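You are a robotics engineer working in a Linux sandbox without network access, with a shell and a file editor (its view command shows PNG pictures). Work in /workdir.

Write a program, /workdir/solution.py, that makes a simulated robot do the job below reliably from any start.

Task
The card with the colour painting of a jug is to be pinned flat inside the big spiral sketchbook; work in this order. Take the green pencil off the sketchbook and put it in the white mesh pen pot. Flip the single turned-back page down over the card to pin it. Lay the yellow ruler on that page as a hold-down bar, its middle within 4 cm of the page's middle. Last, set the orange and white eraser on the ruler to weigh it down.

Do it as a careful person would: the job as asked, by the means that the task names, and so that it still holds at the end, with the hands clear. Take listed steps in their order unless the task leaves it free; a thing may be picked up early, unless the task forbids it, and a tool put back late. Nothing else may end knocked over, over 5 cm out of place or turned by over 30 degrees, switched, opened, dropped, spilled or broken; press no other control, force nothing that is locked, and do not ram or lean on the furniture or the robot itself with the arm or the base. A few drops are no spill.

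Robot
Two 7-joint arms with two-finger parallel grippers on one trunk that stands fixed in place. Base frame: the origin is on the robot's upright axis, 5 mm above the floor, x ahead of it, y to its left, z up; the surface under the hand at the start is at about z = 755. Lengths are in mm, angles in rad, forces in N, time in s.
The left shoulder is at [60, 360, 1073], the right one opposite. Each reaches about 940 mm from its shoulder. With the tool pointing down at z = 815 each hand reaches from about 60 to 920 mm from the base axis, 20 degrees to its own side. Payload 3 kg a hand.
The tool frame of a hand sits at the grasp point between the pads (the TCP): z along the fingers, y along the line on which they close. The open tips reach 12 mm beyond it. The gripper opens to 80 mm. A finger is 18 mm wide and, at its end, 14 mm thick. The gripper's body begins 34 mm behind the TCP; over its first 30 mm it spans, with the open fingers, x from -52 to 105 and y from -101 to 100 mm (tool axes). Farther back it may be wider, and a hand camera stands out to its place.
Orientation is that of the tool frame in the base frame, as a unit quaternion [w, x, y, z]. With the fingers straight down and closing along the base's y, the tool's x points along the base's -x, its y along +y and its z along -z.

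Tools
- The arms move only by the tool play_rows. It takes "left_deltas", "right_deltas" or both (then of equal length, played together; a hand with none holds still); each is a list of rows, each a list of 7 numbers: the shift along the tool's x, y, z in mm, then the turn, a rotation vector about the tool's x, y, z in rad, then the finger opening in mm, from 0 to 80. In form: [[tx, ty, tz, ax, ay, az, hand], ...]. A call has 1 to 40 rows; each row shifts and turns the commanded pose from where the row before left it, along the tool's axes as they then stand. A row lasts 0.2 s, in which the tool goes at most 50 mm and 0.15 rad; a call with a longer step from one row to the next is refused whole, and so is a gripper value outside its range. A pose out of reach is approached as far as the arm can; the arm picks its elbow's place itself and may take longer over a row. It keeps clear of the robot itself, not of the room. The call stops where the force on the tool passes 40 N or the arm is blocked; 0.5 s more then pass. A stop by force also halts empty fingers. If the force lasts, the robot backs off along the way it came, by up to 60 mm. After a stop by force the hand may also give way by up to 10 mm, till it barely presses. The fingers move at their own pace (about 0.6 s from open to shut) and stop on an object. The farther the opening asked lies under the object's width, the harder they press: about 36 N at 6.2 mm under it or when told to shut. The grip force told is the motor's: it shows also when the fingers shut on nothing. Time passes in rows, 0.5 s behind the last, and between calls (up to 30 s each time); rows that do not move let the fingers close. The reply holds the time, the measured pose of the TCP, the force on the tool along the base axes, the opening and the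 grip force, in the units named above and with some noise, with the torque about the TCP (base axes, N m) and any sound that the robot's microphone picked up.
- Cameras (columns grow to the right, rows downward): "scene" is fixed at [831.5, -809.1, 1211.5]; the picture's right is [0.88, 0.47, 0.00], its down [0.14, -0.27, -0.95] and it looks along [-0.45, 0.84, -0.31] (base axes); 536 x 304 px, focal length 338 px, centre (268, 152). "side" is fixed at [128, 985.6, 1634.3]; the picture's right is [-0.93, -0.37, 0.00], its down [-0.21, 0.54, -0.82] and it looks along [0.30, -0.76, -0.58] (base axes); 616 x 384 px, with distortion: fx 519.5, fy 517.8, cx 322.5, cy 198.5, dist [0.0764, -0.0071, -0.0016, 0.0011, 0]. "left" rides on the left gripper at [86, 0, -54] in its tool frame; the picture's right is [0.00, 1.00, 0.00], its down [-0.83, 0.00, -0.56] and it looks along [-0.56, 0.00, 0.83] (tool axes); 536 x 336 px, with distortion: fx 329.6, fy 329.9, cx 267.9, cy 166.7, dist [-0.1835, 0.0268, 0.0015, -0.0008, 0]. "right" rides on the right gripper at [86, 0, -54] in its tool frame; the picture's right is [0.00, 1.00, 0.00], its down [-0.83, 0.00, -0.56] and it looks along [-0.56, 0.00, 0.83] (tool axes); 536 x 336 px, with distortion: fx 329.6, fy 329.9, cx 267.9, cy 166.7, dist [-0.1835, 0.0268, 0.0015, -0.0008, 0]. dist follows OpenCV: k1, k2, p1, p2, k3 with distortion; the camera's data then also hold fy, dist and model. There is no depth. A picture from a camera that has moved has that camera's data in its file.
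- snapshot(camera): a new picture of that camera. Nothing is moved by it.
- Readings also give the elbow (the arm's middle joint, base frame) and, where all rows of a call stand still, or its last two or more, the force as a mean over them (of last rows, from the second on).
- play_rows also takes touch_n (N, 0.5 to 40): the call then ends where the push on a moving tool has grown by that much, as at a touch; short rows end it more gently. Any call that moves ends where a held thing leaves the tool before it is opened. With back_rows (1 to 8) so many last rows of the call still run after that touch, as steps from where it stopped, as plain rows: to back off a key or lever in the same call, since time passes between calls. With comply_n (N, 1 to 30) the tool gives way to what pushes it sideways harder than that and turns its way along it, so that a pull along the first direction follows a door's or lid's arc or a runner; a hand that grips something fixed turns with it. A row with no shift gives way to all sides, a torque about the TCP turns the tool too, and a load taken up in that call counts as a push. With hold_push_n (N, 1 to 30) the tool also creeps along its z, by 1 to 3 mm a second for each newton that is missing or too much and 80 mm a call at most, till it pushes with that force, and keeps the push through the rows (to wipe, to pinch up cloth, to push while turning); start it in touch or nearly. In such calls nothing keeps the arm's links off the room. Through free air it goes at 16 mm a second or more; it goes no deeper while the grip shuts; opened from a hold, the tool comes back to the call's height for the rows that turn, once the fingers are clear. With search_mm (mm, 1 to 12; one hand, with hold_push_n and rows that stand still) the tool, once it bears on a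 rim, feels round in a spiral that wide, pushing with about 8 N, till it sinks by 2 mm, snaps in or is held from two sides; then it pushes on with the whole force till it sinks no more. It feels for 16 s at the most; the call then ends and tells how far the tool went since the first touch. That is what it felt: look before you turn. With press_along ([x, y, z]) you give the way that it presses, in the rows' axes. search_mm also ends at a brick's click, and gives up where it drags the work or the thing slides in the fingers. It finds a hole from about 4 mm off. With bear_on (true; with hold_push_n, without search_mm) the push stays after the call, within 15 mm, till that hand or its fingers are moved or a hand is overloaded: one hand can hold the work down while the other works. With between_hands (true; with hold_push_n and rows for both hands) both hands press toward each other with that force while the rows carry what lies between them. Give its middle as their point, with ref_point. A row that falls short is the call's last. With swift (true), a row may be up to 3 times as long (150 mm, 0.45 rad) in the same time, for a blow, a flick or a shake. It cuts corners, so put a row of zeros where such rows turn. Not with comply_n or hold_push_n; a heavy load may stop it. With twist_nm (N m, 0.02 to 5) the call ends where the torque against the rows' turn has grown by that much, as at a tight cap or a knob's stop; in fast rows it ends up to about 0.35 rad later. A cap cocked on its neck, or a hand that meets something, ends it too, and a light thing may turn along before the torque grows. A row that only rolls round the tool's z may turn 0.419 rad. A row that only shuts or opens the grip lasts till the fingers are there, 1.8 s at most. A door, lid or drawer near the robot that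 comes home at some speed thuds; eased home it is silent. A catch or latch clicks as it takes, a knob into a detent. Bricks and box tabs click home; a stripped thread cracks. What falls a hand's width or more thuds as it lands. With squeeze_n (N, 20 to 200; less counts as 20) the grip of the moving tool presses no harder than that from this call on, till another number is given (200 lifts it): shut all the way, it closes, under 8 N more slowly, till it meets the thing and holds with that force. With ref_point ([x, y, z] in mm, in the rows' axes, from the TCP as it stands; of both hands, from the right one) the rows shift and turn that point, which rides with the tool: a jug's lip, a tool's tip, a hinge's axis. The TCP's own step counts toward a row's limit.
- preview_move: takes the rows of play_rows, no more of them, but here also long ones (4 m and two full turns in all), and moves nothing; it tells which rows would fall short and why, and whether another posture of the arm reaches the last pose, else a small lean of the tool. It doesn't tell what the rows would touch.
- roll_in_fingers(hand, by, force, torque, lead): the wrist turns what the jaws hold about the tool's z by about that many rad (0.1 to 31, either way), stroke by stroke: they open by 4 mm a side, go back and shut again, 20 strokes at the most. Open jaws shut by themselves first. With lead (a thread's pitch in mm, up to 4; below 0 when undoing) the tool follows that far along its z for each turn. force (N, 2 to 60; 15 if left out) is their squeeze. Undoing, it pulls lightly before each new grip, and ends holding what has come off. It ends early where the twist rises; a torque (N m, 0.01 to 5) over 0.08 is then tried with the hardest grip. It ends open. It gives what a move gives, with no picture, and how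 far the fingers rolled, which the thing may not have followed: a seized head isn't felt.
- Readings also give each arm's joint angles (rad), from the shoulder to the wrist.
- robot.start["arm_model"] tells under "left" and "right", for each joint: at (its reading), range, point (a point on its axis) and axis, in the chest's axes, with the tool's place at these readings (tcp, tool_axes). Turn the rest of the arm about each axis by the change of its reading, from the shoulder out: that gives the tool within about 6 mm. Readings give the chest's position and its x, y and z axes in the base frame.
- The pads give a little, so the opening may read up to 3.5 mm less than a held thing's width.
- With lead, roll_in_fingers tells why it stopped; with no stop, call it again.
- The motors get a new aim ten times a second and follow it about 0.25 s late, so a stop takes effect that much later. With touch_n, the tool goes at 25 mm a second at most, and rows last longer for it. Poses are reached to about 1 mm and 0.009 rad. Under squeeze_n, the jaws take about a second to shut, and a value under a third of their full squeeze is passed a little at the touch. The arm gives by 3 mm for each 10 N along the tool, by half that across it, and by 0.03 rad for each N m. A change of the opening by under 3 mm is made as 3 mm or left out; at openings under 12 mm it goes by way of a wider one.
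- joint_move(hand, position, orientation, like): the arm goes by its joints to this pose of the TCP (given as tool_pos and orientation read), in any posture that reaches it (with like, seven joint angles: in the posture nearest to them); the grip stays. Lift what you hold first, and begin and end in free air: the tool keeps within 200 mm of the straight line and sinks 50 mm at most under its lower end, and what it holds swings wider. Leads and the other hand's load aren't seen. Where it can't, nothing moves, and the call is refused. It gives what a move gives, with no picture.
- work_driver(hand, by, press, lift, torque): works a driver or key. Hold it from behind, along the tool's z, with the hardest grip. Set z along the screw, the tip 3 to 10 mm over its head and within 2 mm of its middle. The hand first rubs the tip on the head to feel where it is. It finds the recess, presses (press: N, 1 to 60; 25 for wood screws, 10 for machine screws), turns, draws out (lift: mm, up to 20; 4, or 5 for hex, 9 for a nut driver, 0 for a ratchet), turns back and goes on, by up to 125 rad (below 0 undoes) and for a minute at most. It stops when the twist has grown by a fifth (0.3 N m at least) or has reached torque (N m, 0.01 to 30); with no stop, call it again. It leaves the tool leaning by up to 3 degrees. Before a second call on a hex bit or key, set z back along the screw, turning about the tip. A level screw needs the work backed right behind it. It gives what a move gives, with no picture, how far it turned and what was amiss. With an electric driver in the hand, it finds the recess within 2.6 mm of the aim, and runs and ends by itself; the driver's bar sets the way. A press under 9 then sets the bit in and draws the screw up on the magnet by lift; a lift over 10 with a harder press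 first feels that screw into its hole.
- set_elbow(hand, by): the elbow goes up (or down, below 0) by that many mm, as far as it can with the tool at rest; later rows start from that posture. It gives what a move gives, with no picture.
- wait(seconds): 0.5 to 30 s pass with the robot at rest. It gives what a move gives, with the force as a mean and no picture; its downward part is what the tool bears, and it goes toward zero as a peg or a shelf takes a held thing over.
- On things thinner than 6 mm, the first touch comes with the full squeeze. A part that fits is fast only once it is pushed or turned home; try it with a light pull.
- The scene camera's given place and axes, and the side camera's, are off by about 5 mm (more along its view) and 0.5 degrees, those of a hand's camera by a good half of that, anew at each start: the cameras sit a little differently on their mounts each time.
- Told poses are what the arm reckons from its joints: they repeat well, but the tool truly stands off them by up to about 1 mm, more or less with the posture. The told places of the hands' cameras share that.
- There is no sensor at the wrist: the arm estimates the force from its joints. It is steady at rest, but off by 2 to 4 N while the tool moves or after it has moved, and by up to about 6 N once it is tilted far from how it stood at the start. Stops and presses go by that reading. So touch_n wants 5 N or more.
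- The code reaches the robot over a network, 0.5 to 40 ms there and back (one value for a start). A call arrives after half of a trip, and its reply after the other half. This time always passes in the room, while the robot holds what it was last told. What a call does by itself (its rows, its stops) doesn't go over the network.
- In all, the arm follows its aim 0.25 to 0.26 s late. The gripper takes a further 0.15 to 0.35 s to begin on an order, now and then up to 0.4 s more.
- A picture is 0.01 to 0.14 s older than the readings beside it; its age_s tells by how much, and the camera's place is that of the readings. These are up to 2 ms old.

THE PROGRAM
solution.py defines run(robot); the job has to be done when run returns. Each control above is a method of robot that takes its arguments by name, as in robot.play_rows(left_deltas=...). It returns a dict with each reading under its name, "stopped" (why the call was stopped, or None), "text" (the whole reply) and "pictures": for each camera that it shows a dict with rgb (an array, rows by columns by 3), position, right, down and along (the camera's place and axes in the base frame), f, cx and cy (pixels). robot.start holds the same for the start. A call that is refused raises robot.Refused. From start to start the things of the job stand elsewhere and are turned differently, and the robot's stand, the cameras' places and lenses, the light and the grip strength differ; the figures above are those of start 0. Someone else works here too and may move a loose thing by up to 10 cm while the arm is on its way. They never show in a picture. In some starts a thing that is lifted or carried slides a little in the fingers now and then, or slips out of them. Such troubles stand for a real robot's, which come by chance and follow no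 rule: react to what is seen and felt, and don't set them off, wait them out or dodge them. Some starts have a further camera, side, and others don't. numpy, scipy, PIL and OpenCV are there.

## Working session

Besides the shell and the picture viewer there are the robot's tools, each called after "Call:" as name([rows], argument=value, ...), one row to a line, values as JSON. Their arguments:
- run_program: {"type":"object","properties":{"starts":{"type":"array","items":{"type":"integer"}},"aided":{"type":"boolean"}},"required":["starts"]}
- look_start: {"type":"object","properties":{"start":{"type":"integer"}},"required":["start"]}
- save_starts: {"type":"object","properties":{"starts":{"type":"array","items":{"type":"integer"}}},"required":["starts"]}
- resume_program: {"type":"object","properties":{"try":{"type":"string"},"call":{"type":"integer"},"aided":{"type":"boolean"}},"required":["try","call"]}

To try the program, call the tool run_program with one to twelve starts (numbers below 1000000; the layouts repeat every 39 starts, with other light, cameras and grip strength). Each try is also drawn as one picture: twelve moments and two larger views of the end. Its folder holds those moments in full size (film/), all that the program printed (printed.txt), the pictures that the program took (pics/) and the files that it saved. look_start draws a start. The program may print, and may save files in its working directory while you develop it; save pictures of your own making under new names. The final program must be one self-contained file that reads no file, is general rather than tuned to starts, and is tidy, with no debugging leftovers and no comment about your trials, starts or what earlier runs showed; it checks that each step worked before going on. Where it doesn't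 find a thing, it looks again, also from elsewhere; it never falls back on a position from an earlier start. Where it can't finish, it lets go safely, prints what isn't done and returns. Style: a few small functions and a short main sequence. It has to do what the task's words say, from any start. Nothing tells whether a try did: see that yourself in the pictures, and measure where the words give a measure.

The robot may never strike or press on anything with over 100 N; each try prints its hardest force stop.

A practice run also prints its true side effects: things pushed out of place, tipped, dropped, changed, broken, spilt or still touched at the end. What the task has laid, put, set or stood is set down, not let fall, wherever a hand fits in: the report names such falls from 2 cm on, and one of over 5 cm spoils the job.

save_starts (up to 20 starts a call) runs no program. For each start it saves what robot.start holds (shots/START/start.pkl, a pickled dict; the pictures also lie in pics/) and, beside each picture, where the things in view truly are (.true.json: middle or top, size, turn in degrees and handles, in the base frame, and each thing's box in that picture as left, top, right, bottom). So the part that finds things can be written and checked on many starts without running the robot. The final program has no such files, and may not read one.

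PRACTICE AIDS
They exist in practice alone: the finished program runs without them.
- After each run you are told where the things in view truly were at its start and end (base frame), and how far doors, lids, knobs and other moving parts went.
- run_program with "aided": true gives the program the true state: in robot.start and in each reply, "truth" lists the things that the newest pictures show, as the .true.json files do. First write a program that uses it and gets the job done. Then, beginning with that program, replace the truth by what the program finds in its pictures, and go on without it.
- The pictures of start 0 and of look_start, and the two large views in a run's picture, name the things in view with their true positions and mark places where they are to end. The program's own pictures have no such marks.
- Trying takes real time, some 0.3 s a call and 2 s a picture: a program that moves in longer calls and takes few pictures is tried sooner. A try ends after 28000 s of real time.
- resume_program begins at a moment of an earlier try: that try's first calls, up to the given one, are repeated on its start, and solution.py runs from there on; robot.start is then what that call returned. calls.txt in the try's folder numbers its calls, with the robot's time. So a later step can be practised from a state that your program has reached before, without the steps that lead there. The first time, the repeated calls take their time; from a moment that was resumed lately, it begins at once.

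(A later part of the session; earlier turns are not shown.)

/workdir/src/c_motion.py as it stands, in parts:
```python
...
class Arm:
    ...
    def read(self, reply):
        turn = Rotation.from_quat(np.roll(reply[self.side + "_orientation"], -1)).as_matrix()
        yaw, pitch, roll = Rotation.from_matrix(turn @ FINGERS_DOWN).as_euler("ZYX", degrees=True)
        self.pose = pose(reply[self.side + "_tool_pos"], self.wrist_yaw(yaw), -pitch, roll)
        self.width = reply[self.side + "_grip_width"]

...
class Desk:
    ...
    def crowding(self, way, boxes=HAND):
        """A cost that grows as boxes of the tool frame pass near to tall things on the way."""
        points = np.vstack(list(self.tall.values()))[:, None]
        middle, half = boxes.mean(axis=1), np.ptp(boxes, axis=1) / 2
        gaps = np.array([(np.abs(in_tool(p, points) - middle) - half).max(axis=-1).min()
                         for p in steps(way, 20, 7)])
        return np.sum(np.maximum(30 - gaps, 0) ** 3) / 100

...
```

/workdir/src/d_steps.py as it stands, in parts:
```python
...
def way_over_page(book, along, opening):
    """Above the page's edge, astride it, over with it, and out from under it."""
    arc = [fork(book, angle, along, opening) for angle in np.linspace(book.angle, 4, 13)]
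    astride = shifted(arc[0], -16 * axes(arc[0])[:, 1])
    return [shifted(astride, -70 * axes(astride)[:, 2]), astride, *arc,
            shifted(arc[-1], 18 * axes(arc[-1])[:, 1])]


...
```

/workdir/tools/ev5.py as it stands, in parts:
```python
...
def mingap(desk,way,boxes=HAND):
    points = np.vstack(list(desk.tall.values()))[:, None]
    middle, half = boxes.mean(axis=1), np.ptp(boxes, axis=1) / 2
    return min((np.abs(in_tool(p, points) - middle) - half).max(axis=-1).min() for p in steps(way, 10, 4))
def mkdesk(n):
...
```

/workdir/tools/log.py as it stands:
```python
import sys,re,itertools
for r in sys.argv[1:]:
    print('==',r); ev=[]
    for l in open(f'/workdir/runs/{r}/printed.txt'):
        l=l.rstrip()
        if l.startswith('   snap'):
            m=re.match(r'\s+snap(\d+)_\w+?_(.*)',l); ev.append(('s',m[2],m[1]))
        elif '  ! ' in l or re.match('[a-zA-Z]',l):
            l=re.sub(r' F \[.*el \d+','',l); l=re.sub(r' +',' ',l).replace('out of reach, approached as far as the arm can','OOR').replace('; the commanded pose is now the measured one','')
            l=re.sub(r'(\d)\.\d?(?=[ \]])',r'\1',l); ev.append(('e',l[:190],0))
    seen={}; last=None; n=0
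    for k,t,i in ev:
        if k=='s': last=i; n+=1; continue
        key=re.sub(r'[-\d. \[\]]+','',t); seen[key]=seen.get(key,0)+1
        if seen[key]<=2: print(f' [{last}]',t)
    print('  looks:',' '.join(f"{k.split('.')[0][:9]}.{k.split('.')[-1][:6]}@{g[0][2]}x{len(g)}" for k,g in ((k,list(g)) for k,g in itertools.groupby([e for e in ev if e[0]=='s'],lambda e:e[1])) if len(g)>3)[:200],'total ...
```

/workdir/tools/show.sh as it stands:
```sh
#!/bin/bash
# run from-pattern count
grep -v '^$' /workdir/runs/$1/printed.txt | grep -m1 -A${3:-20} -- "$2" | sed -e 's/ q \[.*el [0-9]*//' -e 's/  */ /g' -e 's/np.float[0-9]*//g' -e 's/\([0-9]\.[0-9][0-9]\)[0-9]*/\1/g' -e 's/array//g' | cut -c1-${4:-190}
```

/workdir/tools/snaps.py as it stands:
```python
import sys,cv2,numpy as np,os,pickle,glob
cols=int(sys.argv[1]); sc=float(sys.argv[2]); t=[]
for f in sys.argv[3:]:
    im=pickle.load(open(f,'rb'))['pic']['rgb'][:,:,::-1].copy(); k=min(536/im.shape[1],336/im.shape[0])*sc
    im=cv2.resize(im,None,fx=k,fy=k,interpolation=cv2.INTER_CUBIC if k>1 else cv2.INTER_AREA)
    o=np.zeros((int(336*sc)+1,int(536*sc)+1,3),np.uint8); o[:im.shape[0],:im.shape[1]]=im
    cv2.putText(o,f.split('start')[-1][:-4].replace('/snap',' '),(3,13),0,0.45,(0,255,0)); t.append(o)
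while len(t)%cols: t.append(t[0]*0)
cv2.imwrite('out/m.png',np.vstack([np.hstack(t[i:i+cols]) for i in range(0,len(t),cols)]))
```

```bash
cd /workdir && python3 tools/log.py 017_start3; tools/show.sh 017_start3 'lay_flat' 150 150 | grep -v 'fit_outline\|snap\|\.pot \|\.ruler ' | head -90
```

```text
== 017_start3
 [30] set_eraser: the fingers did not close on the thing
 [35] set_eraser: the fingers did not close on the thing
 [55] Done.
  looks: set_erase.eraser@24x5 total 56 repeats [('set_eraser:thefingersdidnotclo', 4)]
106 t399.3 l set_eraser.lay_flat aim [ 607.9 369.5 1015.2 -109. 5. 0. ] err [ 0.3 -1.7 0.8 -0.2 0.1 0. ] F [0.3, 2.4, -1.1] w 79.9 
109 t406.2 l set_eraser.lay_flat aim [ 539.8 171.6 1015.2 71. 5. 0. ] err [-0.2 -1.2 1.3 -0.2 -0.1 -0.1] F [-1.8, 0.3, -1.4] w 79.9 
113 t414.4 l set_eraser.lay_flat aim [ 573.9 270.5 985. -109. -40. 0. ] err [-0.4 -1.1 0.9 -0.1 -0. -0.1] F [-1.9, -0.3, 0.2] w 79.9 
114 t416.2 l set_eraser.lay_flat aim [ 573.9 270.5 823. -109. -40. 0. ] err [ 0.4 -1.8 1.5 -0. 0. -0.1] F [-4.2, 0.5, -0.9] w 79.9 
115 t418.6 l set_eraser.lay_flat aim [ 573.9 270.5 783. -109. -40. 0. ] err [ 0.3 -0.9 14.3 -0.1 0. -0.3] F [-4.3, -0.2, 1.3] w 79.9 touch
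116 t420.3 l set_eraser.lay_flat aim [ 574.2 269.6 797.3 -109.1 -40. -0.3] err [-0.2 0.1 0.2 0.5 0.2 0.7] F [-4.3, 0.6, 1.0] w 0.0 
set_eraser: the fingers did not close on the thing
117 t421.4 l let_go aim [ 574.2 269.6 797.3 -109.1 -40. -0.3] err [-0.2 0.1 0.2 0.5 0.2 0.7] F [-4.3, 0.6, 1.0] w 22.1 
118 t423.0 l let_go aim [ 574.2 269.6 985. -109.1 -40. -0.3] err [-1.4 0.1 0.7 0.1 0.1 0.2] F [-3.4, -1.5, -1.2] w 22.1 
 find_bar [584.7 130.7 774. ] -> Bar(centre=([584.8, 130.9, 774. ]), yaw=(3.17), length=(310.10), width=(32.60)) 0.1s
125 t433.3 l set_eraser.eraser aim [564.2 270.5 995.9 0. -16. 0. ] err [-1.3 0.7 -0.4 -0.3 0.1 -0.2] F [-2.3, 1.0, -0.2] w 79.7 
 find_bar [573.9 270.5 761. ] -> Bar(centre=([576.3, 269.2, 761. ]), yaw=(160.70), length=(45.78), width=(17.83)) 0.1s
128 t438.8 l set_eraser.lay_flat aim [ 610.9 367.9 1015.2 -109.3 5. 0. ] err [-0.5 0.4 0.1 -0.2 0.1 0.5] F [0.1, 0.2, -0.4] w 79.7 
131 t445.6 l set_eraser.lay_flat aim [ 541.8 170.4 1015.2 70.7 5. 0. ] err [-1.3 0.4 0.4 -0. 0.1 -0.2] F [-1.4, 0.5, 0.8] w 79.7 
135 t453.9 l set_eraser.lay_flat aim [ 576.3 269.2 985. -109.3 -40. 0. ] err [-1.3 0.7 0.3 0.1 0.1 0.6] F [-3.0, 0.8, 1.0] w 79.7 
136 t455.6 l set_eraser.lay_flat aim [ 576.3 269.2 823. -109.3 -40. 0. ] err [0.1 0.5 0.6 0.4 0. 0.6] F [-4.5, 0.7, 0.0] w 79.7 
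137 t457.9 l set_eraser.lay_flat aim [ 576.3 269.2 783. -109.3 -40. 0. ] err [ 0.3 1. 14.4 0.2 0.1 0.4] F [-3.9, 0.4, 0.5] w 79.7 touch
138 t459.3 l set_eraser.lay_flat aim [ 576.6 270.2 797.4 -109.1 -39.9 0.4] err [-0.1 -0.1 -0.1 0. 0. 0. ] F [-3.9, 0.4, 0.2] w 0.0 
set_eraser: the fingers did not close on the thing
139 t460.4 l let_go aim [ 576.6 270.2 797.4 -109.1 -39.9 0.4] err [-0.1 -0.1 0. 0. 0. 0. ] F [-3.9, 0.4, 0.2] w 22.1 
140 t462.0 l let_go aim [ 576.6 270.2 985. -109.1 -39.9 0.4] err [ 0. 0.4 0.1 -0.1 0.1 -0.1] F [-3.6, 0.6, 0.2] w 22.1 
 find_bar [584.8 130.9 774. ] -> Bar(centre=([584.7, 131.1, 774. ]), yaw=(3.17), length=(309.46), width=(32.35)) 0.1s
147 t472.4 l set_eraser.eraser aim [566.7 269.2 995.9 0. -16. 0. ] err [-0.5 -1.3 -0.4 0.1 0.1 0. ] F [-0.8, 0.5, -1.0] w 79.9 
 find_bar [576.3 269.2 761. ] -> Bar(centre=([576.5, 268.9, 761. ]), yaw=(160.55), length=(45.58), width=(17.86)) 0.1s
150 t477.9 l set_eraser.lay_flat aim [ 611.3 367.5 1015.2 -109.4 5. 0. ] err [-0.4 -0.7 0.3 -0.1 0.1 -0.1] F [-0.9, -0.6, -0.1] w 79.9 
153 t484.7 l set_eraser.lay_flat aim [ 541.7 170.2 1015.2 70.6 5. 0. ] err [ 0.2 -0.4 -0. 0. 0. -0. ] F [-2.5, 2.4, -2.0] w 79.9 
157 t492.9 l set_eraser.lay_flat aim [ 576.5 268.9 985. -109.4 -40. 0. ] err [-0.4 -0.1 0.6 -0.2 -0.2 -0.3] F [-2.4, 1.2, -0.6] w 79.9 
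158 t494.7 l set_eraser.lay_flat aim [ 576.5 268.9 823. -109.4 -40. 0. ] err [-0.6 -1.1 -0.1 -0.1 -0.1 -0.3] F [-4.7, 0.2, 1.1] w 79.9 
159 t497.0 l set_eraser.lay_flat aim [ 576.5 268.9 783. -109.4 -40. 0. ] err [ 0.4 -0.4 14.4 -0.1 -0. -0.4] F [-4.2, 1.5, 1.5] w 79.9 touch
160 t498.8 l set_eraser.lay_flat aim [ 576.9 268.5 797.4 -109.5 -40. -0.4] err [-0.8 0.3 0.2 0.2 0. 0.5] F [-4.3, 1.5, 1.6] w 0.0 
set_eraser: the fingers did not close on the thing
161 t499.7 l let_go aim [ 576.9 268.5 797.4 -109.5 -40. -0.4] err [-0.9 0.3 0.1 0.2 0. 0.5] F [-4.3, 1.5, 1.6] w 22.1 
162 t501.4 l let_go aim [ 576.9 268.5 985. -109.5 -40. -0.4] err [-1.1 1.2 -0.3 0.2 0. 0.5] F [-4.5, 0.2, -0.3] w 22.1 
 find_bar [584.7 131.1 774. ] -> Bar(centre=([584.7, 130.7, 774. ]), yaw=(3.17), length=(309.56), width=(32.89)) 0.1s
169 t511.7 l set_eraser.eraser aim [566.9 268.9 995.9 0. -16. 0. ] err [-2.3 0.6 -0.9 0. 0.1 0. ] F [-2.7, 1.5, -0.2] w 79.9 
 find_bar [576.5 268.9 761. ] -> Bar(centre=([568.4, 271.2, 761. ]), yaw=(160.90), length=(45.28), width=(17.83)) 0.1s
172 t517.2 l set_eraser.lay_flat aim [ 602.7 370.1 1015.2 -109.1 5. 0. ] err [-1.3 1.1 -0.2 -0.2 0.1 0.2] F [-2.0, 1.1, 0.3] w 79.9 
175 t524.0 l set_eraser.lay_flat aim [ 534.2 172.3 1015.2 70.9 5. 0. ] err [-1.6 1.3 -0.9 0.2 -0.2 -0.2] F [-0.2, 1.8, -2.0] w 79.9 
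179 t532.3 l set_eraser.lay_flat aim [ 568.4 271.2 985. -109.1 -40. 0. ] err [-1. 1.3 -0.4 0. 0.2 -0.1] F [-3.6, 0.1, 0.6] w 79.9 
180 t534.2 l set_eraser.lay_flat aim [ 568.4 271.2 823. -109.1 -40. 0. ] err [-0.8 1.6 -0.8 0.3 0.3 0.1] F [-2.0, 1.2, 0.1] w 79.9 
181 t536.5 l set_eraser.lay_flat aim [ 568.4 271.2 783. -109.1 -40. 0. ] err [-0.2 1. 14.2 0.2 0.3 -0.1] F [-1.8, 0.0, 2.6] w 79.9 touch
182 t537.9 l set_eraser.lay_flat aim [ 568.2 272.2 797.2 -108.9 -39.7 -0.1] err [-0.5 0. 0.2 0.4 -0.5 0.5] F [-2.1, 0.8, 0.8] w 0.0 
set_eraser: the fingers did not close on the thing
183 t539.2 l let_go aim [ 568.2 272.2 797.2 -108.9 -39.7 -0.1] err [-0.5 0. 0.3 0.4 -0.5 0.5] F [-1.9, 0.8, 0.9] w 22.1 
184 t540.9 l let_go aim [ 568.2 272.2 985. -108.9 -39.7 -0.1] err [-2.3 0. -0.3 0.2 -0.3 0.5] F [-2.9, 1.2, 0.4] w 22.1 
 find_bar [584.7 130.7 774. ] -> Bar(centre=([584.6, 131. , 774. ]), yaw=(3.21), length=(309.00), width=(32.13)) 0.1s
191 t551.1 l set_eraser.eraser aim [558.8 271.2 995.9 0. -16. 0. ] err [-1.7 -0.8 0.3 -0.1 0.3 0.2] F [-0.5, -1.1, 0.3] w 79.4 
 find_bar [568.4 271.2 761. ] -> Bar(centre=([589. , 264.3, 761. ]), yaw=(160.55), length=(64.18), width=(12.17)) 0.1s
194 t556.6 l set_eraser.lay_flat aim [ 623.8 362.9 1015.2 -109.4 5. 0. ] err [-1.6 0.1 -0. -0.4 -0.2 0. ] F [-1.4, 0.8, -2.3] w 79.4 
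197 t563.5 l set_eraser.lay_flat aim [ 554.2 165.6 1015.2 70.6 5. 0. ] err [-1.6 -0.4 -0.7 0.1 0.4 -0.2] F [-1.1, 2.8, -1.4] w 79.4 
201 t571.7 l set_eraser.lay_flat aim [ 589. 264.3 985. -109.4 -40. 0. ] err [-1.2 0.4 0.2 0.3 -0.3 0.4] F [-4.9, -0.4, 1.2] w 79.4 
202 t573.6 l set_eraser.lay_flat aim [ 589. 264.3 823. -109.4 -40. 0. ] err [-0.4 0.8 0.4 0.3 -0.4 0.3] F [-3.3, 1.0, 0.8] w 79.4 
203 t576.7 l set_eraser.lay_flat aim [ 589. 264.3 783. -109.4 -40. 0. ] err [ 0.5 1.5 3.3 0.7 -0.4 0.8] F [-4.4, 2.1, 1.7] w 79.2 touch
204 t578.4 l set_eraser.lay_flat aim [ 589.5 265.8 786.3 -108.7 -40.4 0.8] err [-0.1 -1. 0.1 -0.5 -0. -0.2] F [-2.9, 0.6, 2.9] w 61.2 
205 t581.2 l set_eraser.lay_flat aim [ 595.3 282.2 783.7 -109.4 10. 0. ] err [-0.5 -0.5 -0.1 -0.1 0.2 -0.3] F [-1.7, -0.5, 1.2] w 61.2 
206 t582.4 l set_eraser.lay_flat aim [ 595.3 282.2 783.7 -109.4 10. 0. ] err [-0.4 -0.7 -0. -0.1 0.2 -0.3] F [-1.7, -0.7, 1.2] w 79.9 
207 t584.1 l set_eraser.pick_up.eraser aim [ 595.3 282.2 985. -109.4 10. 0. ] err [ 0.8 -0.3 -0.2 -0.1 0.1 -0.2] F [-0.3, 3.2, -2.3] w 79.9 
208 t588.7 l set_eraser.pick_up.eraser aim [579.4 264.3 995.9 0. -16. 0. ] err [ 0.6 -0.7 -0.9 -0.6 -0.4 0.2] F [-2.0, 0.2, -0.2] w 79.9 
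 find_bar [589. 264.3 761. ] -> Bar(centre=([592. , 274.9, 761. ]), yaw=(158.96), length=(63.23), width=(23.44)) 0.0s
212 t593.4 l set_eraser.pick_up aim [594. 280.1 985. 69. 15. 0. ] err [ 1.1 -0.3 0. -0. 0. 0.1] F [-2.0, 1.2, -0.1] w 79.9 
213 t595.1 l set_eraser.pick_up aim [594. 280.1 814.9 69. 15. 0. ] err [-0.7 0. -1.1 -0.2 -0.2 0.2] F [-2.3, 1.9, 0.2] w 79.9 
 sidestep [-0.9 0.4 0. ] -> [ 1.4 3.6 -0. ] 0.0s
216 t596.9 l set_eraser.pick_up aim [595.4 283.7 814.9 69. 15. 0. ] err [-0.5 0.4 -0.9 -0.3 -0.1 0.2] F [-2.2, -0.6, 0.5] w 79.9 
217 t598.9 l set_eraser.pick_up.touch_down aim [595.4 283.7 789.9 69. 15. 0. ] err [-0.1 0. -0.7 -0.2 -0.2 0.2] F [-2.2, 1.9, 0.8] w 79.9 
218 t602.3 l set_eraser.pick_up.touch_down aim [595.4 283.7 752.9 69. 15. 0. ] err [-0. 0.2 22. -0.3 -0.2 0.2] F [-3.1, -0.3, 0.7] w 79.9 touch
219 t603.0 l set_eraser.pick_up.touch_down aim [595.4 283.7 779.6 69. 15. 0. ] err [-0.4 0.3 -0.6 -0.3 0.3 0.2] F [-2.8, 0.3, 0.1] w 79.9 
220 t603.8 l set_eraser.pick_up.touch_down aim [595.4 283.7 778.6 69. 15. 0. ] err [-0.7 -0.2 -0.4 -0.3 0.3 0.1] F [-3.1, 0.5, 0.6] w 79.9 
221 t605.4 l set_eraser.pick_up aim [595.4 283.7 778.6 69. 15. 0. ] err [-0.7 -0.2 -0.5 -0.3 0.3 0.1] F [-3.1, 0.5, 0.5] w 61.0 
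223 t607.3 l set_eraser.carry aim [595.4 283.7 815.4 69. 15. 0. ] err [-0.7 -0.4 -0.7 -0.3 0.3 0.1] F [-1.1, 0.0, -0.7] w 61.0 
224 t609.0 l set_eraser.carry aim [584.3 136.6 815.4 93.2 15. 0. ] err [-0.6 -0.5 -0.4 -0. 0.4 0.1] F [-1.0, -0.2, -1.1] w 61.0 
 sidestep [] -> [ 0.2 -4. -0. ] 0.0s
227 t610.9 l set_eraser aim [584.5 132.6 815.4 93.2 15. 0. ] err [ 0.1 -0.5 -0.9 -0. 0.4 0.1] F [-0.1, -1.5, -0.9] w 61.0 
228 t612.0 l set_eraser.touch_down aim [584.5 132.6 805.9 93.2 15. 0. ] err [-0.1 -0.2 -0.7 -0. 0.4 0.1] F [-1.4, 1.0, -0.2] w 61.0 
229 t615.1 l set_eraser.touch_down aim [584.5 132.6 768.9 93.2 15. 0. ] err [-0.1 -0.7 25.6 -0. 0.4 0.1] F [-2.2, 0.1, -1.1] w 61.0 touch
230 t616.3 l set_eraser.touch_down aim [584.5 132.6 768.9 93.2 15. 0. ] err [-0.5 -0.6 25.6 -0. 0.4 0.1] F [-1.4, 1.0, -1.6] w 61.0 touch
231 t617.0 l set_eraser.touch_down aim [584.5 132.6 795.8 93.2 15. 0. ] err [-0. 0.4 -0.6 -0.1 -0.3 0. ] F [-1.6, 0.6, -1.5] w 61.0 
232 t617.7 l set_eraser.touch_down aim [584.5 132.6 794.8 93.2 15. 0. ] err [-0.2 0.3 -0.4 -0.1 -0.3 0. ] F [-2.2, 0.3, 0.9] w 61.0 
233 t618.7 l set_eraser aim [584.5 132.6 794.8 93.2 15. 0. ] err [-0.3 0.3 -0.4 -0.1 -0.3 0. ] F [-2.4, 0.4, -0.3] w 79.9 
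234 t620.2 l eraser_on_ruler.eraser aim [584.5 132.6 985. 93.2 15. 0. ] err [-0.9 1. -0.7 -0.1 -0.4 0. ] F [-3.6, 0.2, -1.2] w 79.9 
235 t624.3 l eraser_on_ruler.eraser aim [ 575. 131. 1008.9 0. -16. 0. ] err [-0.3 1.5 -0.5 -0.1 0.3 -0. ] F [-2.6, 1.1, -1.2] w 79.9 
 find_bar [584.6 131. 774. ] -> Bar(centre=([586.8, 123.6, 774. ]), yaw=(3.57), length=(61.87), width=(21.17)) 0.0s
 find_bar [584.6 131. 774. ] -> Bar(centre=([584.5, 128.8, 774. ]), yaw=(3.12), length=(309.69), width=(33.01)) 0.1s
241 t631.1 l park aim [ 340. 640. 1145. 45. 0. 0.] err [-0.4 2.1 -3.3 -0.3 -0.1 -0.5] F [-0.7, -0.1, -1.1] w 79.9 
Done.
```

Call:
run_program(starts=[16,19,27,23,24,25,28,29,30,31,32,33])

```text
start 16: the program ran to its end; ended at 264 s after 180 calls; force stops 0; side effects: none; picture: runs/018_start16/film.png
truly, at the start (base frame, mm): pencil middle [514.0, 56.0, 766.0], turned 84.0 degrees; pen pot middle [829.0, 305.0, 799.0], turned -33.0 degrees; top sketchbook page middle [571.0, -180.0, 812.0], turned to 151.7 degrees (shut 0.0, open 178.0); ruler middle [436.0, -400.0, 752.0], turned -170.0 degrees; spiral sketchbook middle [592.0, 33.0, 760.0], turned 84.0 degrees; eraser middle [509.0, 300.0, 756.0], turned 120.0 degrees; painted jug card middle [623.0, 35.0, 763.0], turned 84.0 degrees; rinse cup middle [669.0, -251.0, 788.0], turned 84.0 degrees
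truly, at the end (base frame, mm): pencil middle [813.0, 308.0, 826.0], turned 157.0 degrees; pen pot middle [829.0, 305.0, 799.0], turned -33.0 degrees; top sketchbook page middle [593.0, 41.0, 764.0], turned to 0.4 degrees (shut 0.0, open 178.0); ruler middle [594.0, 38.0, 765.0], turned 174.0 degrees; spiral sketchbook middle [593.0, 35.0, 760.0], turned 84.0 degrees; eraser middle [592.0, 38.0, 773.0], turned 174.0 degrees
truly, parts that move: top sketchbook page turns from 0 (shut) to 178 (open) degrees: 151.7 at the start, 0.4 to 151.7 on the way, 0.4 at the end; water mister trigger turns from 0 (shut) to 20 (open) degrees: -0 at the start, -0 to -0 on the way, -0 at the end

start 19: the program ran to its end; ended at 290 s after 194 calls; force stops 0; side effects: none; picture: runs/018_start19/film.png
truly, at the start (base frame, mm): pencil middle [454.0, 94.0, 781.0], turned 96.0 degrees; pen pot middle [532.0, 305.0, 813.0], turned -143.0 degrees; top sketchbook page middle [556.0, -127.0, 826.0], turned to 151.7 degrees (shut 0.0, open 178.0); ruler middle [457.0, -208.0, 766.0], turned -155.0 degrees; spiral sketchbook middle [535.0, 86.0, 774.0], turned 96.0 degrees; eraser middle [518.0, 503.0, 770.0], turned -105.0 degrees; rinse cup middle [667.0, -177.0, 802.0], turned 96.0 degrees; used sap green paint pan middle [775.0, -103.0, 779.0], turned -84.0 degrees; used umber paint pan middle [777.0, -121.0, 779.0], turned -84.0 degrees; used sienna paint pan middle [773.0, -84.0, 779.0], turned -84.0 degrees; used olive paint pan middle [778.0, -140.0, 779.0], turned -84.0 degrees; used sepia paint pan middle [780.0, -158.0, 779.0], turned -84.0 degrees; used slate paint pan middle [782.0, -177.0, 779.0], turned -84.0 degrees; used sky blue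 paint pan middle [795.0, -101.0, 779.0], turned -84.0 degrees; used indigo paint pan middle [797.0, -119.0, 779.0], turned -84.0 degrees; used teal paint pan middle [794.0, -82.0, 779.0], turned -84.0 degrees
truly, at the end (base frame, mm): pencil middle [542.0, 292.0, 840.0], turned -54.0 degrees; pen pot middle [532.0, 305.0, 813.0], turned -143.0 degrees; top sketchbook page middle [535.0, 92.0, 778.0], turned to 0.4 degrees (shut 0.0, open 178.0); ruler middle [537.0, 88.0, 779.0], turned -174.0 degrees; spiral sketchbook middle [535.0, 87.0, 774.0], turned 96.0 degrees; eraser middle [536.0, 89.0, 787.0], turned 6.0 degrees
truly, parts that move: top sketchbook page turns from 0 (shut) to 178 (open) degrees: 151.7 at the start, 0.4 to 151.7 on the way, 0.4 at the end

start 27: the program ran to its end; ended at 249 s after 163 calls; force stops 0; side effects: none; picture: runs/018_start27/film.png
truly, at the start (base frame, mm): pencil middle [453.0, 58.0, 780.0], turned 84.0 degrees; pen pot middle [547.0, 260.0, 812.0], turned 30.0 degrees; top sketchbook page middle [510.0, -178.0, 825.0], turned to 151.7 degrees (shut 0.0, open 178.0); ruler middle [388.0, -503.0, 765.0], turned -82.0 degrees; spiral sketchbook middle [532.0, 35.0, 773.0], turned 84.0 degrees; eraser middle [548.0, 473.0, 769.0], turned 60.0 degrees; painted jug card middle [562.0, 37.0, 776.0], turned 84.0 degrees; rinse cup middle [608.0, -249.0, 801.0], turned 84.0 degrees
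truly, at the end (base frame, mm): pencil middle [555.0, 245.0, 839.0], turned -61.0 degrees; pen pot middle [547.0, 260.0, 812.0], turned 30.0 degrees; top sketchbook page middle [532.0, 40.0, 777.0], turned to 0.4 degrees (shut 0.0, open 178.0); ruler middle [529.0, 39.0, 779.0], turned 174.0 degrees; spiral sketchbook middle [532.0, 35.0, 773.0], turned 84.0 degrees; eraser middle [527.0, 38.0, 786.0], turned 174.0 degrees; black drawing pen middle [471.0, -788.0, 769.0], turned 84.0 degrees
truly, parts that move: top sketchbook page turns from 0 (shut) to 178 (open) degrees: 151.7 at the start, 0.4 to 151.7 on the way, 0.4 at the end

start 23: the program ran to its end; ended at 256 s after 244 calls; force stops 0; side effects: none; picture: runs/018_start23/film.png
truly, at the start (base frame, mm): pencil middle [500.0, 87.0, 779.0], turned 85.0 degrees; pen pot middle [467.0, 375.0, 812.0], turned -172.0 degrees; top sketchbook page middle [558.0, -149.0, 825.0], turned to 151.7 degrees (shut 0.0, open 178.0); ruler middle [469.0, -371.0, 764.0], turned -116.0 degrees; spiral sketchbook middle [578.0, 64.0, 773.0], turned 85.0 degrees; eraser middle [631.0, 403.0, 769.0], turned 180.0 degrees; rinse cup middle [657.0, -219.0, 801.0], turned 85.0 degrees; wash brush middle [716.0, -340.0, 766.0], turned 180.0 degrees; round paint brush middle [729.0, -311.0, 766.0], turned 167.0 degrees; used slate paint pan middle [770.0, -241.0, 778.0], turned -95.0 degrees; used black paint pan middle [768.0, -260.0, 778.0], turned -95.0 degrees; used sepia paint pan middle [772.0, -222.0, 778.0], turned -95.0 degrees; used olive paint pan middle [774.0, -204.0, 778.0], turned -95.0 degrees; used umber paint pan middle [775.0, -185.0, 778.0], turned -95.0 degrees; used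 sap green paint pan middle [777.0, -167.0, 778.0], turned -95.0 degrees; used sienna paint pan middle [779.0, -148.0, 778.0], turned -95.0 degrees
truly, at the end (base frame, mm): pencil middle [479.0, 363.0, 839.0], turned -61.0 degrees; pen pot middle [468.0, 375.0, 812.0], turned -172.0 degrees; top sketchbook page middle [558.0, -149.0, 825.0], turned to 151.7 degrees (shut 0.0, open 178.0); ruler middle [469.0, -371.0, 764.0], turned -116.0 degrees; spiral sketchbook middle [578.0, 64.0, 773.0], turned 85.0 degrees; eraser middle [631.0, 403.0, 769.0], turned 180.0 degrees; black drawing pen middle [523.0, -759.0, 768.0], turned 85.0 degrees
truly, parts that move: top sketchbook page turns from 0 (shut) to 178 (open) degrees: 151.7 at the start, 151.7 to 151.7 on the way, 151.7 at the end

start 24: the program ran to its end; ended at 259 s after 171 calls; force stops 0; side effects: none; picture: runs/018_start24/film.png
truly, at the start (base frame, mm): pencil middle [415.0, 120.0, 776.0], turned 92.0 degrees; pen pot middle [732.0, 267.0, 808.0], turned -170.0 degrees; top sketchbook page middle [501.0, -107.0, 821.0], turned to 151.7 degrees (shut 0.0, open 178.0); ruler middle [399.0, -375.0, 761.0], turned 173.0 degrees; spiral sketchbook middle [495.0, 107.0, 769.0], turned 92.0 degrees; eraser middle [393.0, 538.0, 765.0], turned -30.0 degrees; rinse cup middle [608.0, -164.0, 797.0], turned 92.0 degrees; used sap green paint pan middle [721.0, -98.0, 774.0], turned -88.0 degrees; used sienna paint pan middle [720.0, -79.0, 774.0], turned -88.0 degrees; used umber paint pan middle [721.0, -117.0, 774.0], turned -88.0 degrees; used olive paint pan middle [722.0, -135.0, 774.0], turned -88.0 degrees; used sky blue paint pan middle [741.0, -97.0,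 774.0], turned -88.0 degrees; used teal paint pan middle [741.0, -79.0, 774.0], turned -88.0 degrees; used indigo paint pan middle [742.0, -116.0, 774.0], turned -88.0 degrees; used sepia paint pan middle [722.0, -154.0, 774.0], turned -88.0 degrees; used turquoise paint pan middle [742.0, -135.0, 774.0], turned -88.0 degrees
truly, at the end (base frame, mm): pencil middle [744.0, 257.0, 835.0], turned -50.0 degrees; pen pot middle [732.0, 267.0, 808.0], turned -170.0 degrees; top sketchbook page middle [495.0, 113.0, 773.0], turned to 0.4 degrees (shut 0.0, open 178.0); ruler middle [495.0, 113.0, 775.0], turned 2.0 degrees; spiral sketchbook middle [495.0, 107.0, 769.0], turned 92.0 degrees; eraser middle [493.0, 111.0, 782.0], turned 2.0 degrees; black drawing pen middle [541.0, -716.0, 765.0], turned 92.0 degrees
truly, parts that move: top sketchbook page turns from 0 (shut) to 178 (open) degrees: 151.7 at the start, 0.4 to 151.7 on the way, 0.4 at the end; water mister trigger turns from 0 (shut) to 20 (open) degrees: -0 at the start, -0 to -0 on the way, -0 at the end

start 25: the program ran to its end; ended at 351 s after 242 calls; force stops 0; side effects: none; picture: runs/018_start25/film.png
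truly, at the start (base frame, mm): pencil middle [467.0, 146.0, 783.0], turned 87.0 degrees; pen pot middle [870.0, 327.0, 816.0], turned 80.0 degrees; top sketchbook page middle [537.0, -87.0, 829.0], turned to 151.7 degrees (shut 0.0, open 178.0); ruler middle [345.0, -365.0, 768.0], turned 88.0 degrees; spiral sketchbook middle [547.0, 127.0, 776.0], turned 87.0 degrees; eraser middle [476.0, 568.0, 772.0], turned -159.0 degrees; rinse cup middle [639.0, -152.0, 804.0], turned 87.0 degrees; used slate paint pan middle [753.0, -169.0, 782.0], turned -93.0 degrees; used sepia paint pan middle [754.0, -150.0, 782.0], turned -93.0 degrees; used black paint pan middle [752.0, -187.0, 782.0], turned -93.0 degrees; used olive paint pan middle [755.0, -132.0, 782.0], turned -93.0 degrees; used umber paint pan middle [756.0, -113.0, 782.0], turned -93.0 degrees; round paint brush middle [715.0, -241.0, 770.0], turned 169.0 degrees; wash brush middle [703.0, -270.0, 770.0], turned -178.0 degrees; used sap green paint pan middle [756.0, -95.0, 782.0], turned -93.0 degrees
truly, at the end (base frame, mm): pencil middle [880.0, 314.0, 842.0], turned -43.0 degrees; pen pot middle [870.0, 327.0, 816.0], turned 80.0 degrees; top sketchbook page middle [547.0, 132.0, 780.0], turned to 0.4 degrees (shut 0.0, open 178.0); ruler middle [542.0, 129.0, 782.0], turned 177.0 degrees; spiral sketchbook middle [547.0, 127.0, 776.0], turned 87.0 degrees; eraser middle [540.0, 130.0, 789.0], turned 177.0 degrees; black drawing pen middle [531.0, -698.0, 772.0], turned 87.0 degrees
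truly, parts that move: top sketchbook page turns from 0 (shut) to 178 (open) degrees: 151.7 at the start, 0.4 to 151.7 on the way, 0.4 at the end; water mister trigger turns from 0 (shut) to 20 (open) degrees: -0 at the start, -0 to -0 on the way, -0 at the end

start 28: the program ran to its end; ended at 262 s after 178 calls; force stops 0; side effects: none; picture: runs/018_start28/film.png
truly, at the start (base frame, mm): pencil middle [441.0, 62.0, 778.0], turned 87.0 degrees; pen pot middle [747.0, 243.0, 811.0], turned 100.0 degrees; top sketchbook page middle [510.0, -171.0, 824.0], turned to 151.7 degrees (shut 0.0, open 178.0); ruler middle [377.0, -270.0, 763.0], turned 34.0 degrees; spiral sketchbook middle [520.0, 42.0, 771.0], turned 87.0 degrees; eraser middle [632.0, 363.0, 767.0], turned -13.0 degrees; rinse cup middle [612.0, -237.0, 799.0], turned 87.0 degrees; painted jug card middle [550.0, 47.0, 774.0], turned 87.0 degrees; used olive paint pan middle [728.0, -216.0, 777.0], turned -93.0 degrees; used sepia paint pan middle [727.0, -235.0, 777.0], turned -93.0 degrees; used umber paint pan middle [729.0, -198.0, 777.0], turned -93.0 degrees; used slate paint pan middle [726.0, -253.0, 777.0], turned -93.0 degrees; used sap green paint pan middle [730.0, -179.0, 777.0], turned -93.0 degrees; used black paint pan middle [725.0, -272.0, 777.0], turned -93.0 degrees
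truly, at the end (base frame, mm): pencil middle [758.0, 231.0, 837.0], turned -50.0 degrees; pen pot middle [747.0, 243.0, 811.0], turned 100.0 degrees; top sketchbook page middle [520.0, 48.0, 775.0], turned to 0.4 degrees (shut 0.0, open 178.0); ruler middle [522.0, 45.0, 777.0], turned -3.0 degrees; spiral sketchbook middle [520.0, 43.0, 771.0], turned 87.0 degrees; eraser middle [520.0, 42.0, 784.0], turned -3.0 degrees; black drawing pen middle [504.0, -782.0, 767.0], turned 87.0 degrees
truly, parts that move: top sketchbook page turns from 0 (shut) to 178 (open) degrees: 151.7 at the start, 0.4 to 151.7 on the way, 0.4 at the end; water mister trigger turns from 0 (shut) to 20 (open) degrees: -0 at the start, -0 to -0 on the way, -0 at the end

start 29: the program ran to its end; ended at 276 s after 185 calls; force stops 0; side effects: none; picture: runs/018_start29/film.png
truly, at the start (base frame, mm): pencil middle [429.0, 98.0, 780.0], turned 85.0 degrees; pen pot middle [764.0, 292.0, 812.0], turned 105.0 degrees; top sketchbook page middle [489.0, -137.0, 826.0], turned to 151.7 degrees (shut 0.0, open 178.0); ruler middle [324.0, -257.0, 765.0], turned -77.0 degrees; spiral sketchbook middle [507.0, 76.0, 773.0], turned 85.0 degrees; eraser middle [443.0, 254.0, 769.0], turned -170.0 degrees; rinse cup middle [588.0, -206.0, 801.0], turned 85.0 degrees; painted jug card middle [537.0, 79.0, 776.0], turned 85.0 degrees
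truly, at the end (base frame, mm): pencil middle [776.0, 281.0, 839.0], turned -46.0 degrees; pen pot middle [764.0, 292.0, 812.0], turned 105.0 degrees; top sketchbook page middle [507.0, 82.0, 777.0], turned to 0.4 degrees (shut 0.0, open 178.0); ruler middle [505.0, 83.0, 779.0], turned -5.0 degrees; spiral sketchbook middle [507.0, 76.0, 773.0], turned 85.0 degrees; eraser middle [503.0, 83.0, 786.0], turned 174.0 degrees; black drawing pen middle [459.0, -747.0, 769.0], turned 85.0 degrees; black pen cap middle [513.0, -751.0, 769.0], turned 85.0 degrees; sponge middle [589.0, -608.0, 778.0]
truly, parts that move: top sketchbook page turns from 0 (shut) to 178 (open) degrees: 151.7 at the start, 0.4 to 151.7 on the way, 0.4 at the end; water mister trigger turns from 0 (shut) to 20 (open) degrees: -0 at the start, -0 to -0 on the way, -0 at the end

start 30: the program ran to its end; ended at 292 s after 207 calls; force stops 0; side effects: none; picture: runs/018_start30/film.png
truly, at the start (base frame, mm): pencil middle [428.0, 68.0, 781.0], turned 89.0 degrees; pen pot middle [842.0, 378.0, 813.0], turned 57.0 degrees; top sketchbook page middle [504.0, -163.0, 826.0], turned to 151.7 degrees (shut 0.0, open 178.0); ruler middle [389.0, -340.0, 766.0], turned -25.0 degrees; spiral sketchbook middle [508.0, 51.0, 774.0], turned 89.0 degrees; eraser middle [447.0, 240.0, 770.0], turned 141.0 degrees; rinse cup middle [608.0, -226.0, 802.0], turned 89.0 degrees; used umber paint pan middle [724.0, -183.0, 779.0], turned -91.0 degrees; used olive paint pan middle [723.0, -202.0, 779.0], turned -91.0 degrees; used sap green paint pan middle [724.0, -164.0, 779.0], turned -91.0 degrees; used sepia paint pan middle [723.0, -220.0, 779.0], turned -91.0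 degrees; used sienna paint pan middle [724.0, -146.0, 779.0], turned -91.0 degrees; used slate paint pan middle [723.0, -239.0, 779.0], turned -91.0 degrees; used black paint pan middle [722.0, -257.0, 779.0], turned -91.0 degrees; used indigo paint pan middle [744.0, -183.0, 779.0], turned -91.0 degrees; used turquoise paint pan middle [744.0, -202.0, 779.0], turned -91.0 degrees
truly, at the end (base frame, mm): pencil middle [857.0, 371.0, 840.0], turned -34.0 degrees; pen pot middle [842.0, 378.0, 813.0], turned 57.0 degrees; top sketchbook page middle [507.0, 61.0, 778.0], turned to 0.4 degrees (shut 0.0, open 178.0); ruler middle [506.0, 58.0, 780.0], turned -1.0 degrees; spiral sketchbook middle [507.0, 55.0, 774.0], turned 90.0 degrees; eraser middle [507.0, 59.0, 787.0], turned 179.0 degrees; black drawing pen middle [517.0, -774.0, 770.0], turned 89.0 degrees
truly, parts that move: top sketchbook page turns from 0 (shut) to 178 (open) degrees: 151.7 at the start, 0.4 to 151.7 on the way, 0.4 at the end; water mister trigger turns from 0 (shut) to 20 (open) degrees: -0 at the start, -0 to -0 on the way, -0 at the end

start 31: the program ran to its end; ended at 265 s after 172 calls; force stops 0; side effects: none; picture: runs/018_start31/film.png
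truly, at the start (base frame, mm): pencil middle [463.0, 79.0, 784.0], turned 94.0 degrees; pen pot middle [626.0, 268.0, 816.0], turned 108.0 degrees; top sketchbook page middle [560.0, -144.0, 830.0], turned to 151.7 degrees (shut 0.0, open 178.0); ruler middle [436.0, -442.0, 769.0], turned -121.0 degrees; spiral sketchbook middle [544.0, 70.0, 777.0], turned 94.0 degrees; eraser middle [484.0, 329.0, 773.0], turned -144.0 degrees; rinse cup middle [669.0, -197.0, 805.0], turned 94.0 degrees
truly, at the end (base frame, mm): pencil middle [636.0, 255.0, 844.0], turned -55.0 degrees; pen pot middle [626.0, 268.0, 816.0], turned 108.0 degrees; top sketchbook page middle [544.0, 75.0, 781.0], turned to 0.4 degrees (shut 0.0, open 178.0); ruler middle [545.0, 72.0, 783.0], turned -177.0 degrees; spiral sketchbook middle [544.0, 70.0, 777.0], turned 94.0 degrees; eraser middle [544.0, 71.0, 790.0], turned 3.0 degrees
truly, parts that move: top sketchbook page turns from 0 (shut) to 178 (open) degrees: 151.7 at the start, 0.4 to 151.7 on the way, 0.4 at the end

start 32: the program ran to its end; ended at 264 s after 171 calls; force stops 0; side effects: none; picture: runs/018_start32/film.png
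truly, at the start (base frame, mm): pencil middle [514.0, 36.0, 783.0], turned 91.0 degrees; pen pot middle [571.0, 403.0, 816.0], turned 91.0 degrees; top sketchbook page middle [597.0, -193.0, 829.0], turned to 151.7 degrees (shut 0.0, open 178.0); ruler middle [477.0, -530.0, 768.0], turned 35.0 degrees; spiral sketchbook middle [594.0, 22.0, 776.0], turned 91.0 degrees; eraser middle [449.0, 221.0, 772.0], turned -108.0 degrees; painted jug card middle [624.0, 27.0, 779.0], turned 91.0 degrees
truly, at the end (base frame, mm): pencil middle [578.0, 387.0, 843.0], turned -45.0 degrees; pen pot middle [571.0, 403.0, 816.0], turned 91.0 degrees; top sketchbook page middle [594.0, 27.0, 780.0], turned to 0.4 degrees (shut 0.0, open 178.0); ruler middle [595.0, 26.0, 782.0], turned 0.0 degrees; spiral sketchbook middle [594.0, 21.0, 776.0], turned 91.0 degrees; eraser middle [592.0, 27.0, 789.0], turned -180.0 degrees
truly, parts that move: top sketchbook page turns from 0 (shut) to 178 (open) degrees: 151.7 at the start, 0.4 to 151.7 on the way, 0.4 at the end

start 33: the program ran to its end; ended at 256 s after 170 calls; force stops 0; side effects: none; picture: runs/018_start33/film.png
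truly, at the start (base frame, mm): pencil middle [498.0, 92.0, 786.0], turned 89.0 degrees; pen pot middle [470.0, 452.0, 819.0], turned 121.0 degrees; top sketchbook page middle [573.0, -140.0, 832.0], turned to 151.7 degrees (shut 0.0, open 178.0); ruler middle [529.0, -357.0, 771.0], turned 81.0 degrees; spiral sketchbook middle [578.0, 74.0, 779.0], turned 89.0 degrees; eraser middle [596.0, 229.0, 775.0], turned 169.0 degrees; rinse cup middle [676.0, -203.0, 807.0], turned 89.0 degrees; wash brush middle [743.0, -320.0, 773.0], turned -176.0 degrees; round paint brush middle [754.0, -290.0, 773.0], turned 171.0 degrees; used black paint pan middle [790.0, -236.0, 785.0], turned -91.0 degrees; used slate paint pan middle [790.0, -217.0, 785.0], turned -91.0 degrees; used sepia paint pan middle [791.0, -199.0, 785.0], turned -91.0 degrees; used olive paint pan middle [791.0, -180.0, 785.0], turned -91.0 degrees; travel journal middle [882.0, -438.0, 898.0], turned 97.0 degrees; used deep green paint pan middle [811.0, -237.0, 785.0], turned -91.0 degrees; used umber paint pan middle [792.0, -162.0, 785.0], turned -91.0 degrees
truly, at the end (base frame, mm): pencil middle [477.0, 437.0, 846.0], turned -50.0 degrees; pen pot middle [470.0, 452.0, 819.0], turned 121.0 degrees; top sketchbook page middle [578.0, 80.0, 783.0], turned to 0.4 degrees (shut 0.0, open 178.0); ruler middle [576.0, 79.0, 785.0], turned -2.0 degrees; spiral sketchbook middle [578.0, 75.0, 779.0], turned 89.0 degrees; eraser middle [574.0, 83.0, 792.0], turned 179.0 degrees
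truly, parts that move: top sketchbook page turns from 0 (shut) to 178 (open) degrees: 151.7 at the start, 0.4 to 151.7 on the way, 0.4 at the end
```

```bash
cd /workdir && rm -rf /tmp/src_018; cp -r src /tmp/src_018; python3 tools/log.py $(ls runs | grep ^018) | grep -v 'heard thud\|! stopped in row'
```

```text
== 018_start16
 [15] pot_pencil: the pen pot is no longer where it was seen
 [38] Done.
  looks: pot_penci.pot@06x4 total 39 repeats []
== 018_start19
 [23] lay_ruler: stopped in row 11 (right hand): the held thing left the tool
 [40] Done.
  looks: lay_ruler.ruler@25x4 total 41 repeats []
== 018_start23
 [17]  ! preview turn_page right hand would fall short: row 20 (row 20: the arm is stretched; short by 9 mm and 0 rad; no clear posture reaches the last pose from here; it does with t
 [17]  ! preview turn_page left hand would fall short: row 8, 9 (row 8: the arm is stretched; short by 26 mm and 0.035 rad; another posture of the arm reaches the last pose)
 [17]  ! preview turn_page right hand would fall short: row 17, 18, 19, 20 (row 17: the arm is stretched; short by 6 mm and 0.017 rad; no clear posture reaches the last pose from here;
 [17]  ! preview turn_page left hand would fall short: row 8, 9 (row 8: the arm is stretched; short by 26 mm and 0.035 rad; another posture of the arm reaches the last pose)
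 [17]  ! preview turn_page right hand would fall short: row 16, 17, 18, 19, 20 (row 16: the arm is stretched; short by 8 mm and 0.017 rad; no clear posture reaches the last pose from he
 [17]  ! preview turn_page right hand would fall short: row 16, 17, 18, 19, 20 (row 16: the arm is stretched; short by 27 mm and 0.035 rad; no clear posture reaches the last pose from h
 [17] turn_page: the page is out of reach
 [18]  ! preview turn_page right hand would fall short: row 20 (row 20: the arm is stretched; short by 10 mm and 0 rad; no clear posture reaches the last pose from here; it does with
 [18]  ! preview turn_page right hand would fall short: row 17, 18, 19, 20 (row 17: the arm is stretched; short by 8 mm and 0.017 rad; no clear posture reaches the last pose from here;
 [18]  ! preview turn_page right hand would fall short: row 16, 17, 18, 19, 20 (row 16: the arm is stretched; short by 9 mm and 0.017 rad; no clear posture reaches the last pose from he
 [18]  ! preview turn_page right hand would fall short: row 16, 17, 18, 19, 20 (row 16: the arm is stretched; short by 27 mm and 0.035 rad; no clear posture reaches the last pose from h
 [18] turn_page: the page is out of reach
 [19]  ! preview turn_page right hand would fall short: row 20 (row 20: the arm is stretched; short by 9 mm and 0 rad; no clear posture reaches the last pose from here; it does with t
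 [20]  ! preview turn_page right hand would fall short: row 20 (row 20: the arm is stretched; short by 10 mm and 0 rad; no clear posture reaches the last pose from here; it does with
 [30] Not done: turn the page down over the card; lay the ruler on the page; set the eraser on the ruler
  looks: turn_page.sketch@17x14 total 31 repeats [('!previewturn_pagerighthandwoul', 9), ('!previewturn_pagelefthandwould', 56), ('!previewturn_pagerighthandwoul', 14), ('!previewturn_pagerighthandwoul', 5), ('!previewturn_pagerighthandwoul', 23), ('turn_page:thepageisoutofreach', 14), ('!previewturn_pagerighthandwoul', 5)]
== 018_start24
 [34] Done.
  looks:  total 35 repeats []
== 018_start25
 [25] 112 t171 r lay_ruler.pick_up.touch_down aim [ 345 -367 793 88 0 0 ] err [-0 -2 19 0 0 0] ! right hand OOR: row 13 (row 13: the arm would meet the robot's body; short by 4 mm and 0 rad)
 [25] lay_ruler: out of reach
 [36] set_eraser: stopped in row 4 (left hand): the held thing left the tool
 [42] set_eraser: the eraser is no longer where it was seen
 [51] Done.
  looks: pot_penci.pot@06x4 total 52 repeats []
== 018_start27
 [12] pot_pencil: stopped in row 5 (left hand): the held thing left the tool
 [35] Done.
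  looks:  total 36 repeats []
== 018_start28
 [36] Done.
  looks: pot_penci.pot@06x4 total 37 repeats []
== 018_start29
 [39] Done.
  looks: pot_penci.pot@06x4 eraser_on.ruler@36x4 total 40 repeats []
== 018_start30
 [26] lay_ruler: stopped in row 9 (right hand): the held thing left the tool
 [41] Done.
  looks: pot_penci.pot@06x4 total 42 repeats []
== 018_start31
 [34] Done.
  looks:  total 35 repeats []
== 018_start32
 [34] Done.
  looks:  total 35 repeats []
== 018_start33
 [34] Done.
  looks:  total 35 repeats []
```

```bash
cd /workdir && cat > tools/ev8.py <<'E'
exec(open('/workdir/tools/ev5.py').read().split("\nif __name__")[0])
al=(-135,-110, -60, 0, 60, 110, 135)
for n in range(39):
    desk,d=mkdesk(n)
    W=[way_over_page(desk.book,a,44) for a in al]
    g=[(round(mingap(desk,w)),round(desk.crowding(w))) for w in W]
    if g[1][1]>0: print(n,desk.book.centre.round(),round(desk.book.yaw),g)
E
python3 tools/ev8.py; grep 'preview turn_page' runs/018_start23/printed.txt | head -8 | cut -c1-220; rm -f out/m.png; python3 tools/snaps.py 2 1 runs/018_start23/snap1[67]*pkl
```

```text
8 [553. -41. 755.] 4 [(33, 0), (21, 8), (20, 9), (20, 9), (60, 0), (94, 0), (94, 0)]
23 [568. -46. 763.] -5 [(-18, 2146), (-21, 2327), (-1, 846), (44, 0), (54, 0), (92, 0), (117, 0)]
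27 [520. -75. 763.] -6 [(39, 0), (16, 26), (-21, 4837), (-30, 15221), (-28, 8378), (2, 381), (2, 372)]
37 [505. -47. 758.] 1 [(7, 159), (-4, 1532), (-30, 6989), (4, 704), (37, 0), (45, 0), (66, 0)]
  ! preview turn_page right hand would fall short: row 20 (row 20: the arm is stretched; short by 9.0 mm and 0.0 rad; no clear posture reaches the last pose from here; it does with t
  ! preview turn_page left hand would fall short: row 8, 9 (row 8: the arm is stretched; short by 26.0 mm and 0.035 rad; another posture of the arm reaches the last pose)
  ! preview turn_page right hand would fall short: row 17, 18, 19, 20 (row 17: the arm is stretched; short by 6.0 mm and 0.017 rad; no clear posture reaches the last pose from here; 
  ! preview turn_page left hand would fall short: row 8, 9 (row 8: the arm is stretched; short by 26.0 mm and 0.035 rad; another posture of the arm reaches the last pose)
  ! preview turn_page right hand would fall short: row 16, 17, 18, 19, 20 (row 16: the arm is stretched; short by 8.0 mm and 0.017 rad; no clear posture reaches the last pose from he
  ! preview turn_page left hand would fall short: row 8, 9 (row 8: the arm is stretched; short by 26.0 mm and 0.035 rad; another posture of the arm reaches the last pose)
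  ! preview turn_page right hand would fall short: row 16, 17, 18, 19, 20 (row 16: the arm is stretched; short by 27.0 mm and 0.035 rad; no clear posture reaches the last pose from h
  ! preview turn_page left hand would fall short: row 8, 9 (row 8: the arm is stretched; short by 26.0 mm and 0.035 rad; another posture of the arm reaches the last pose)
```

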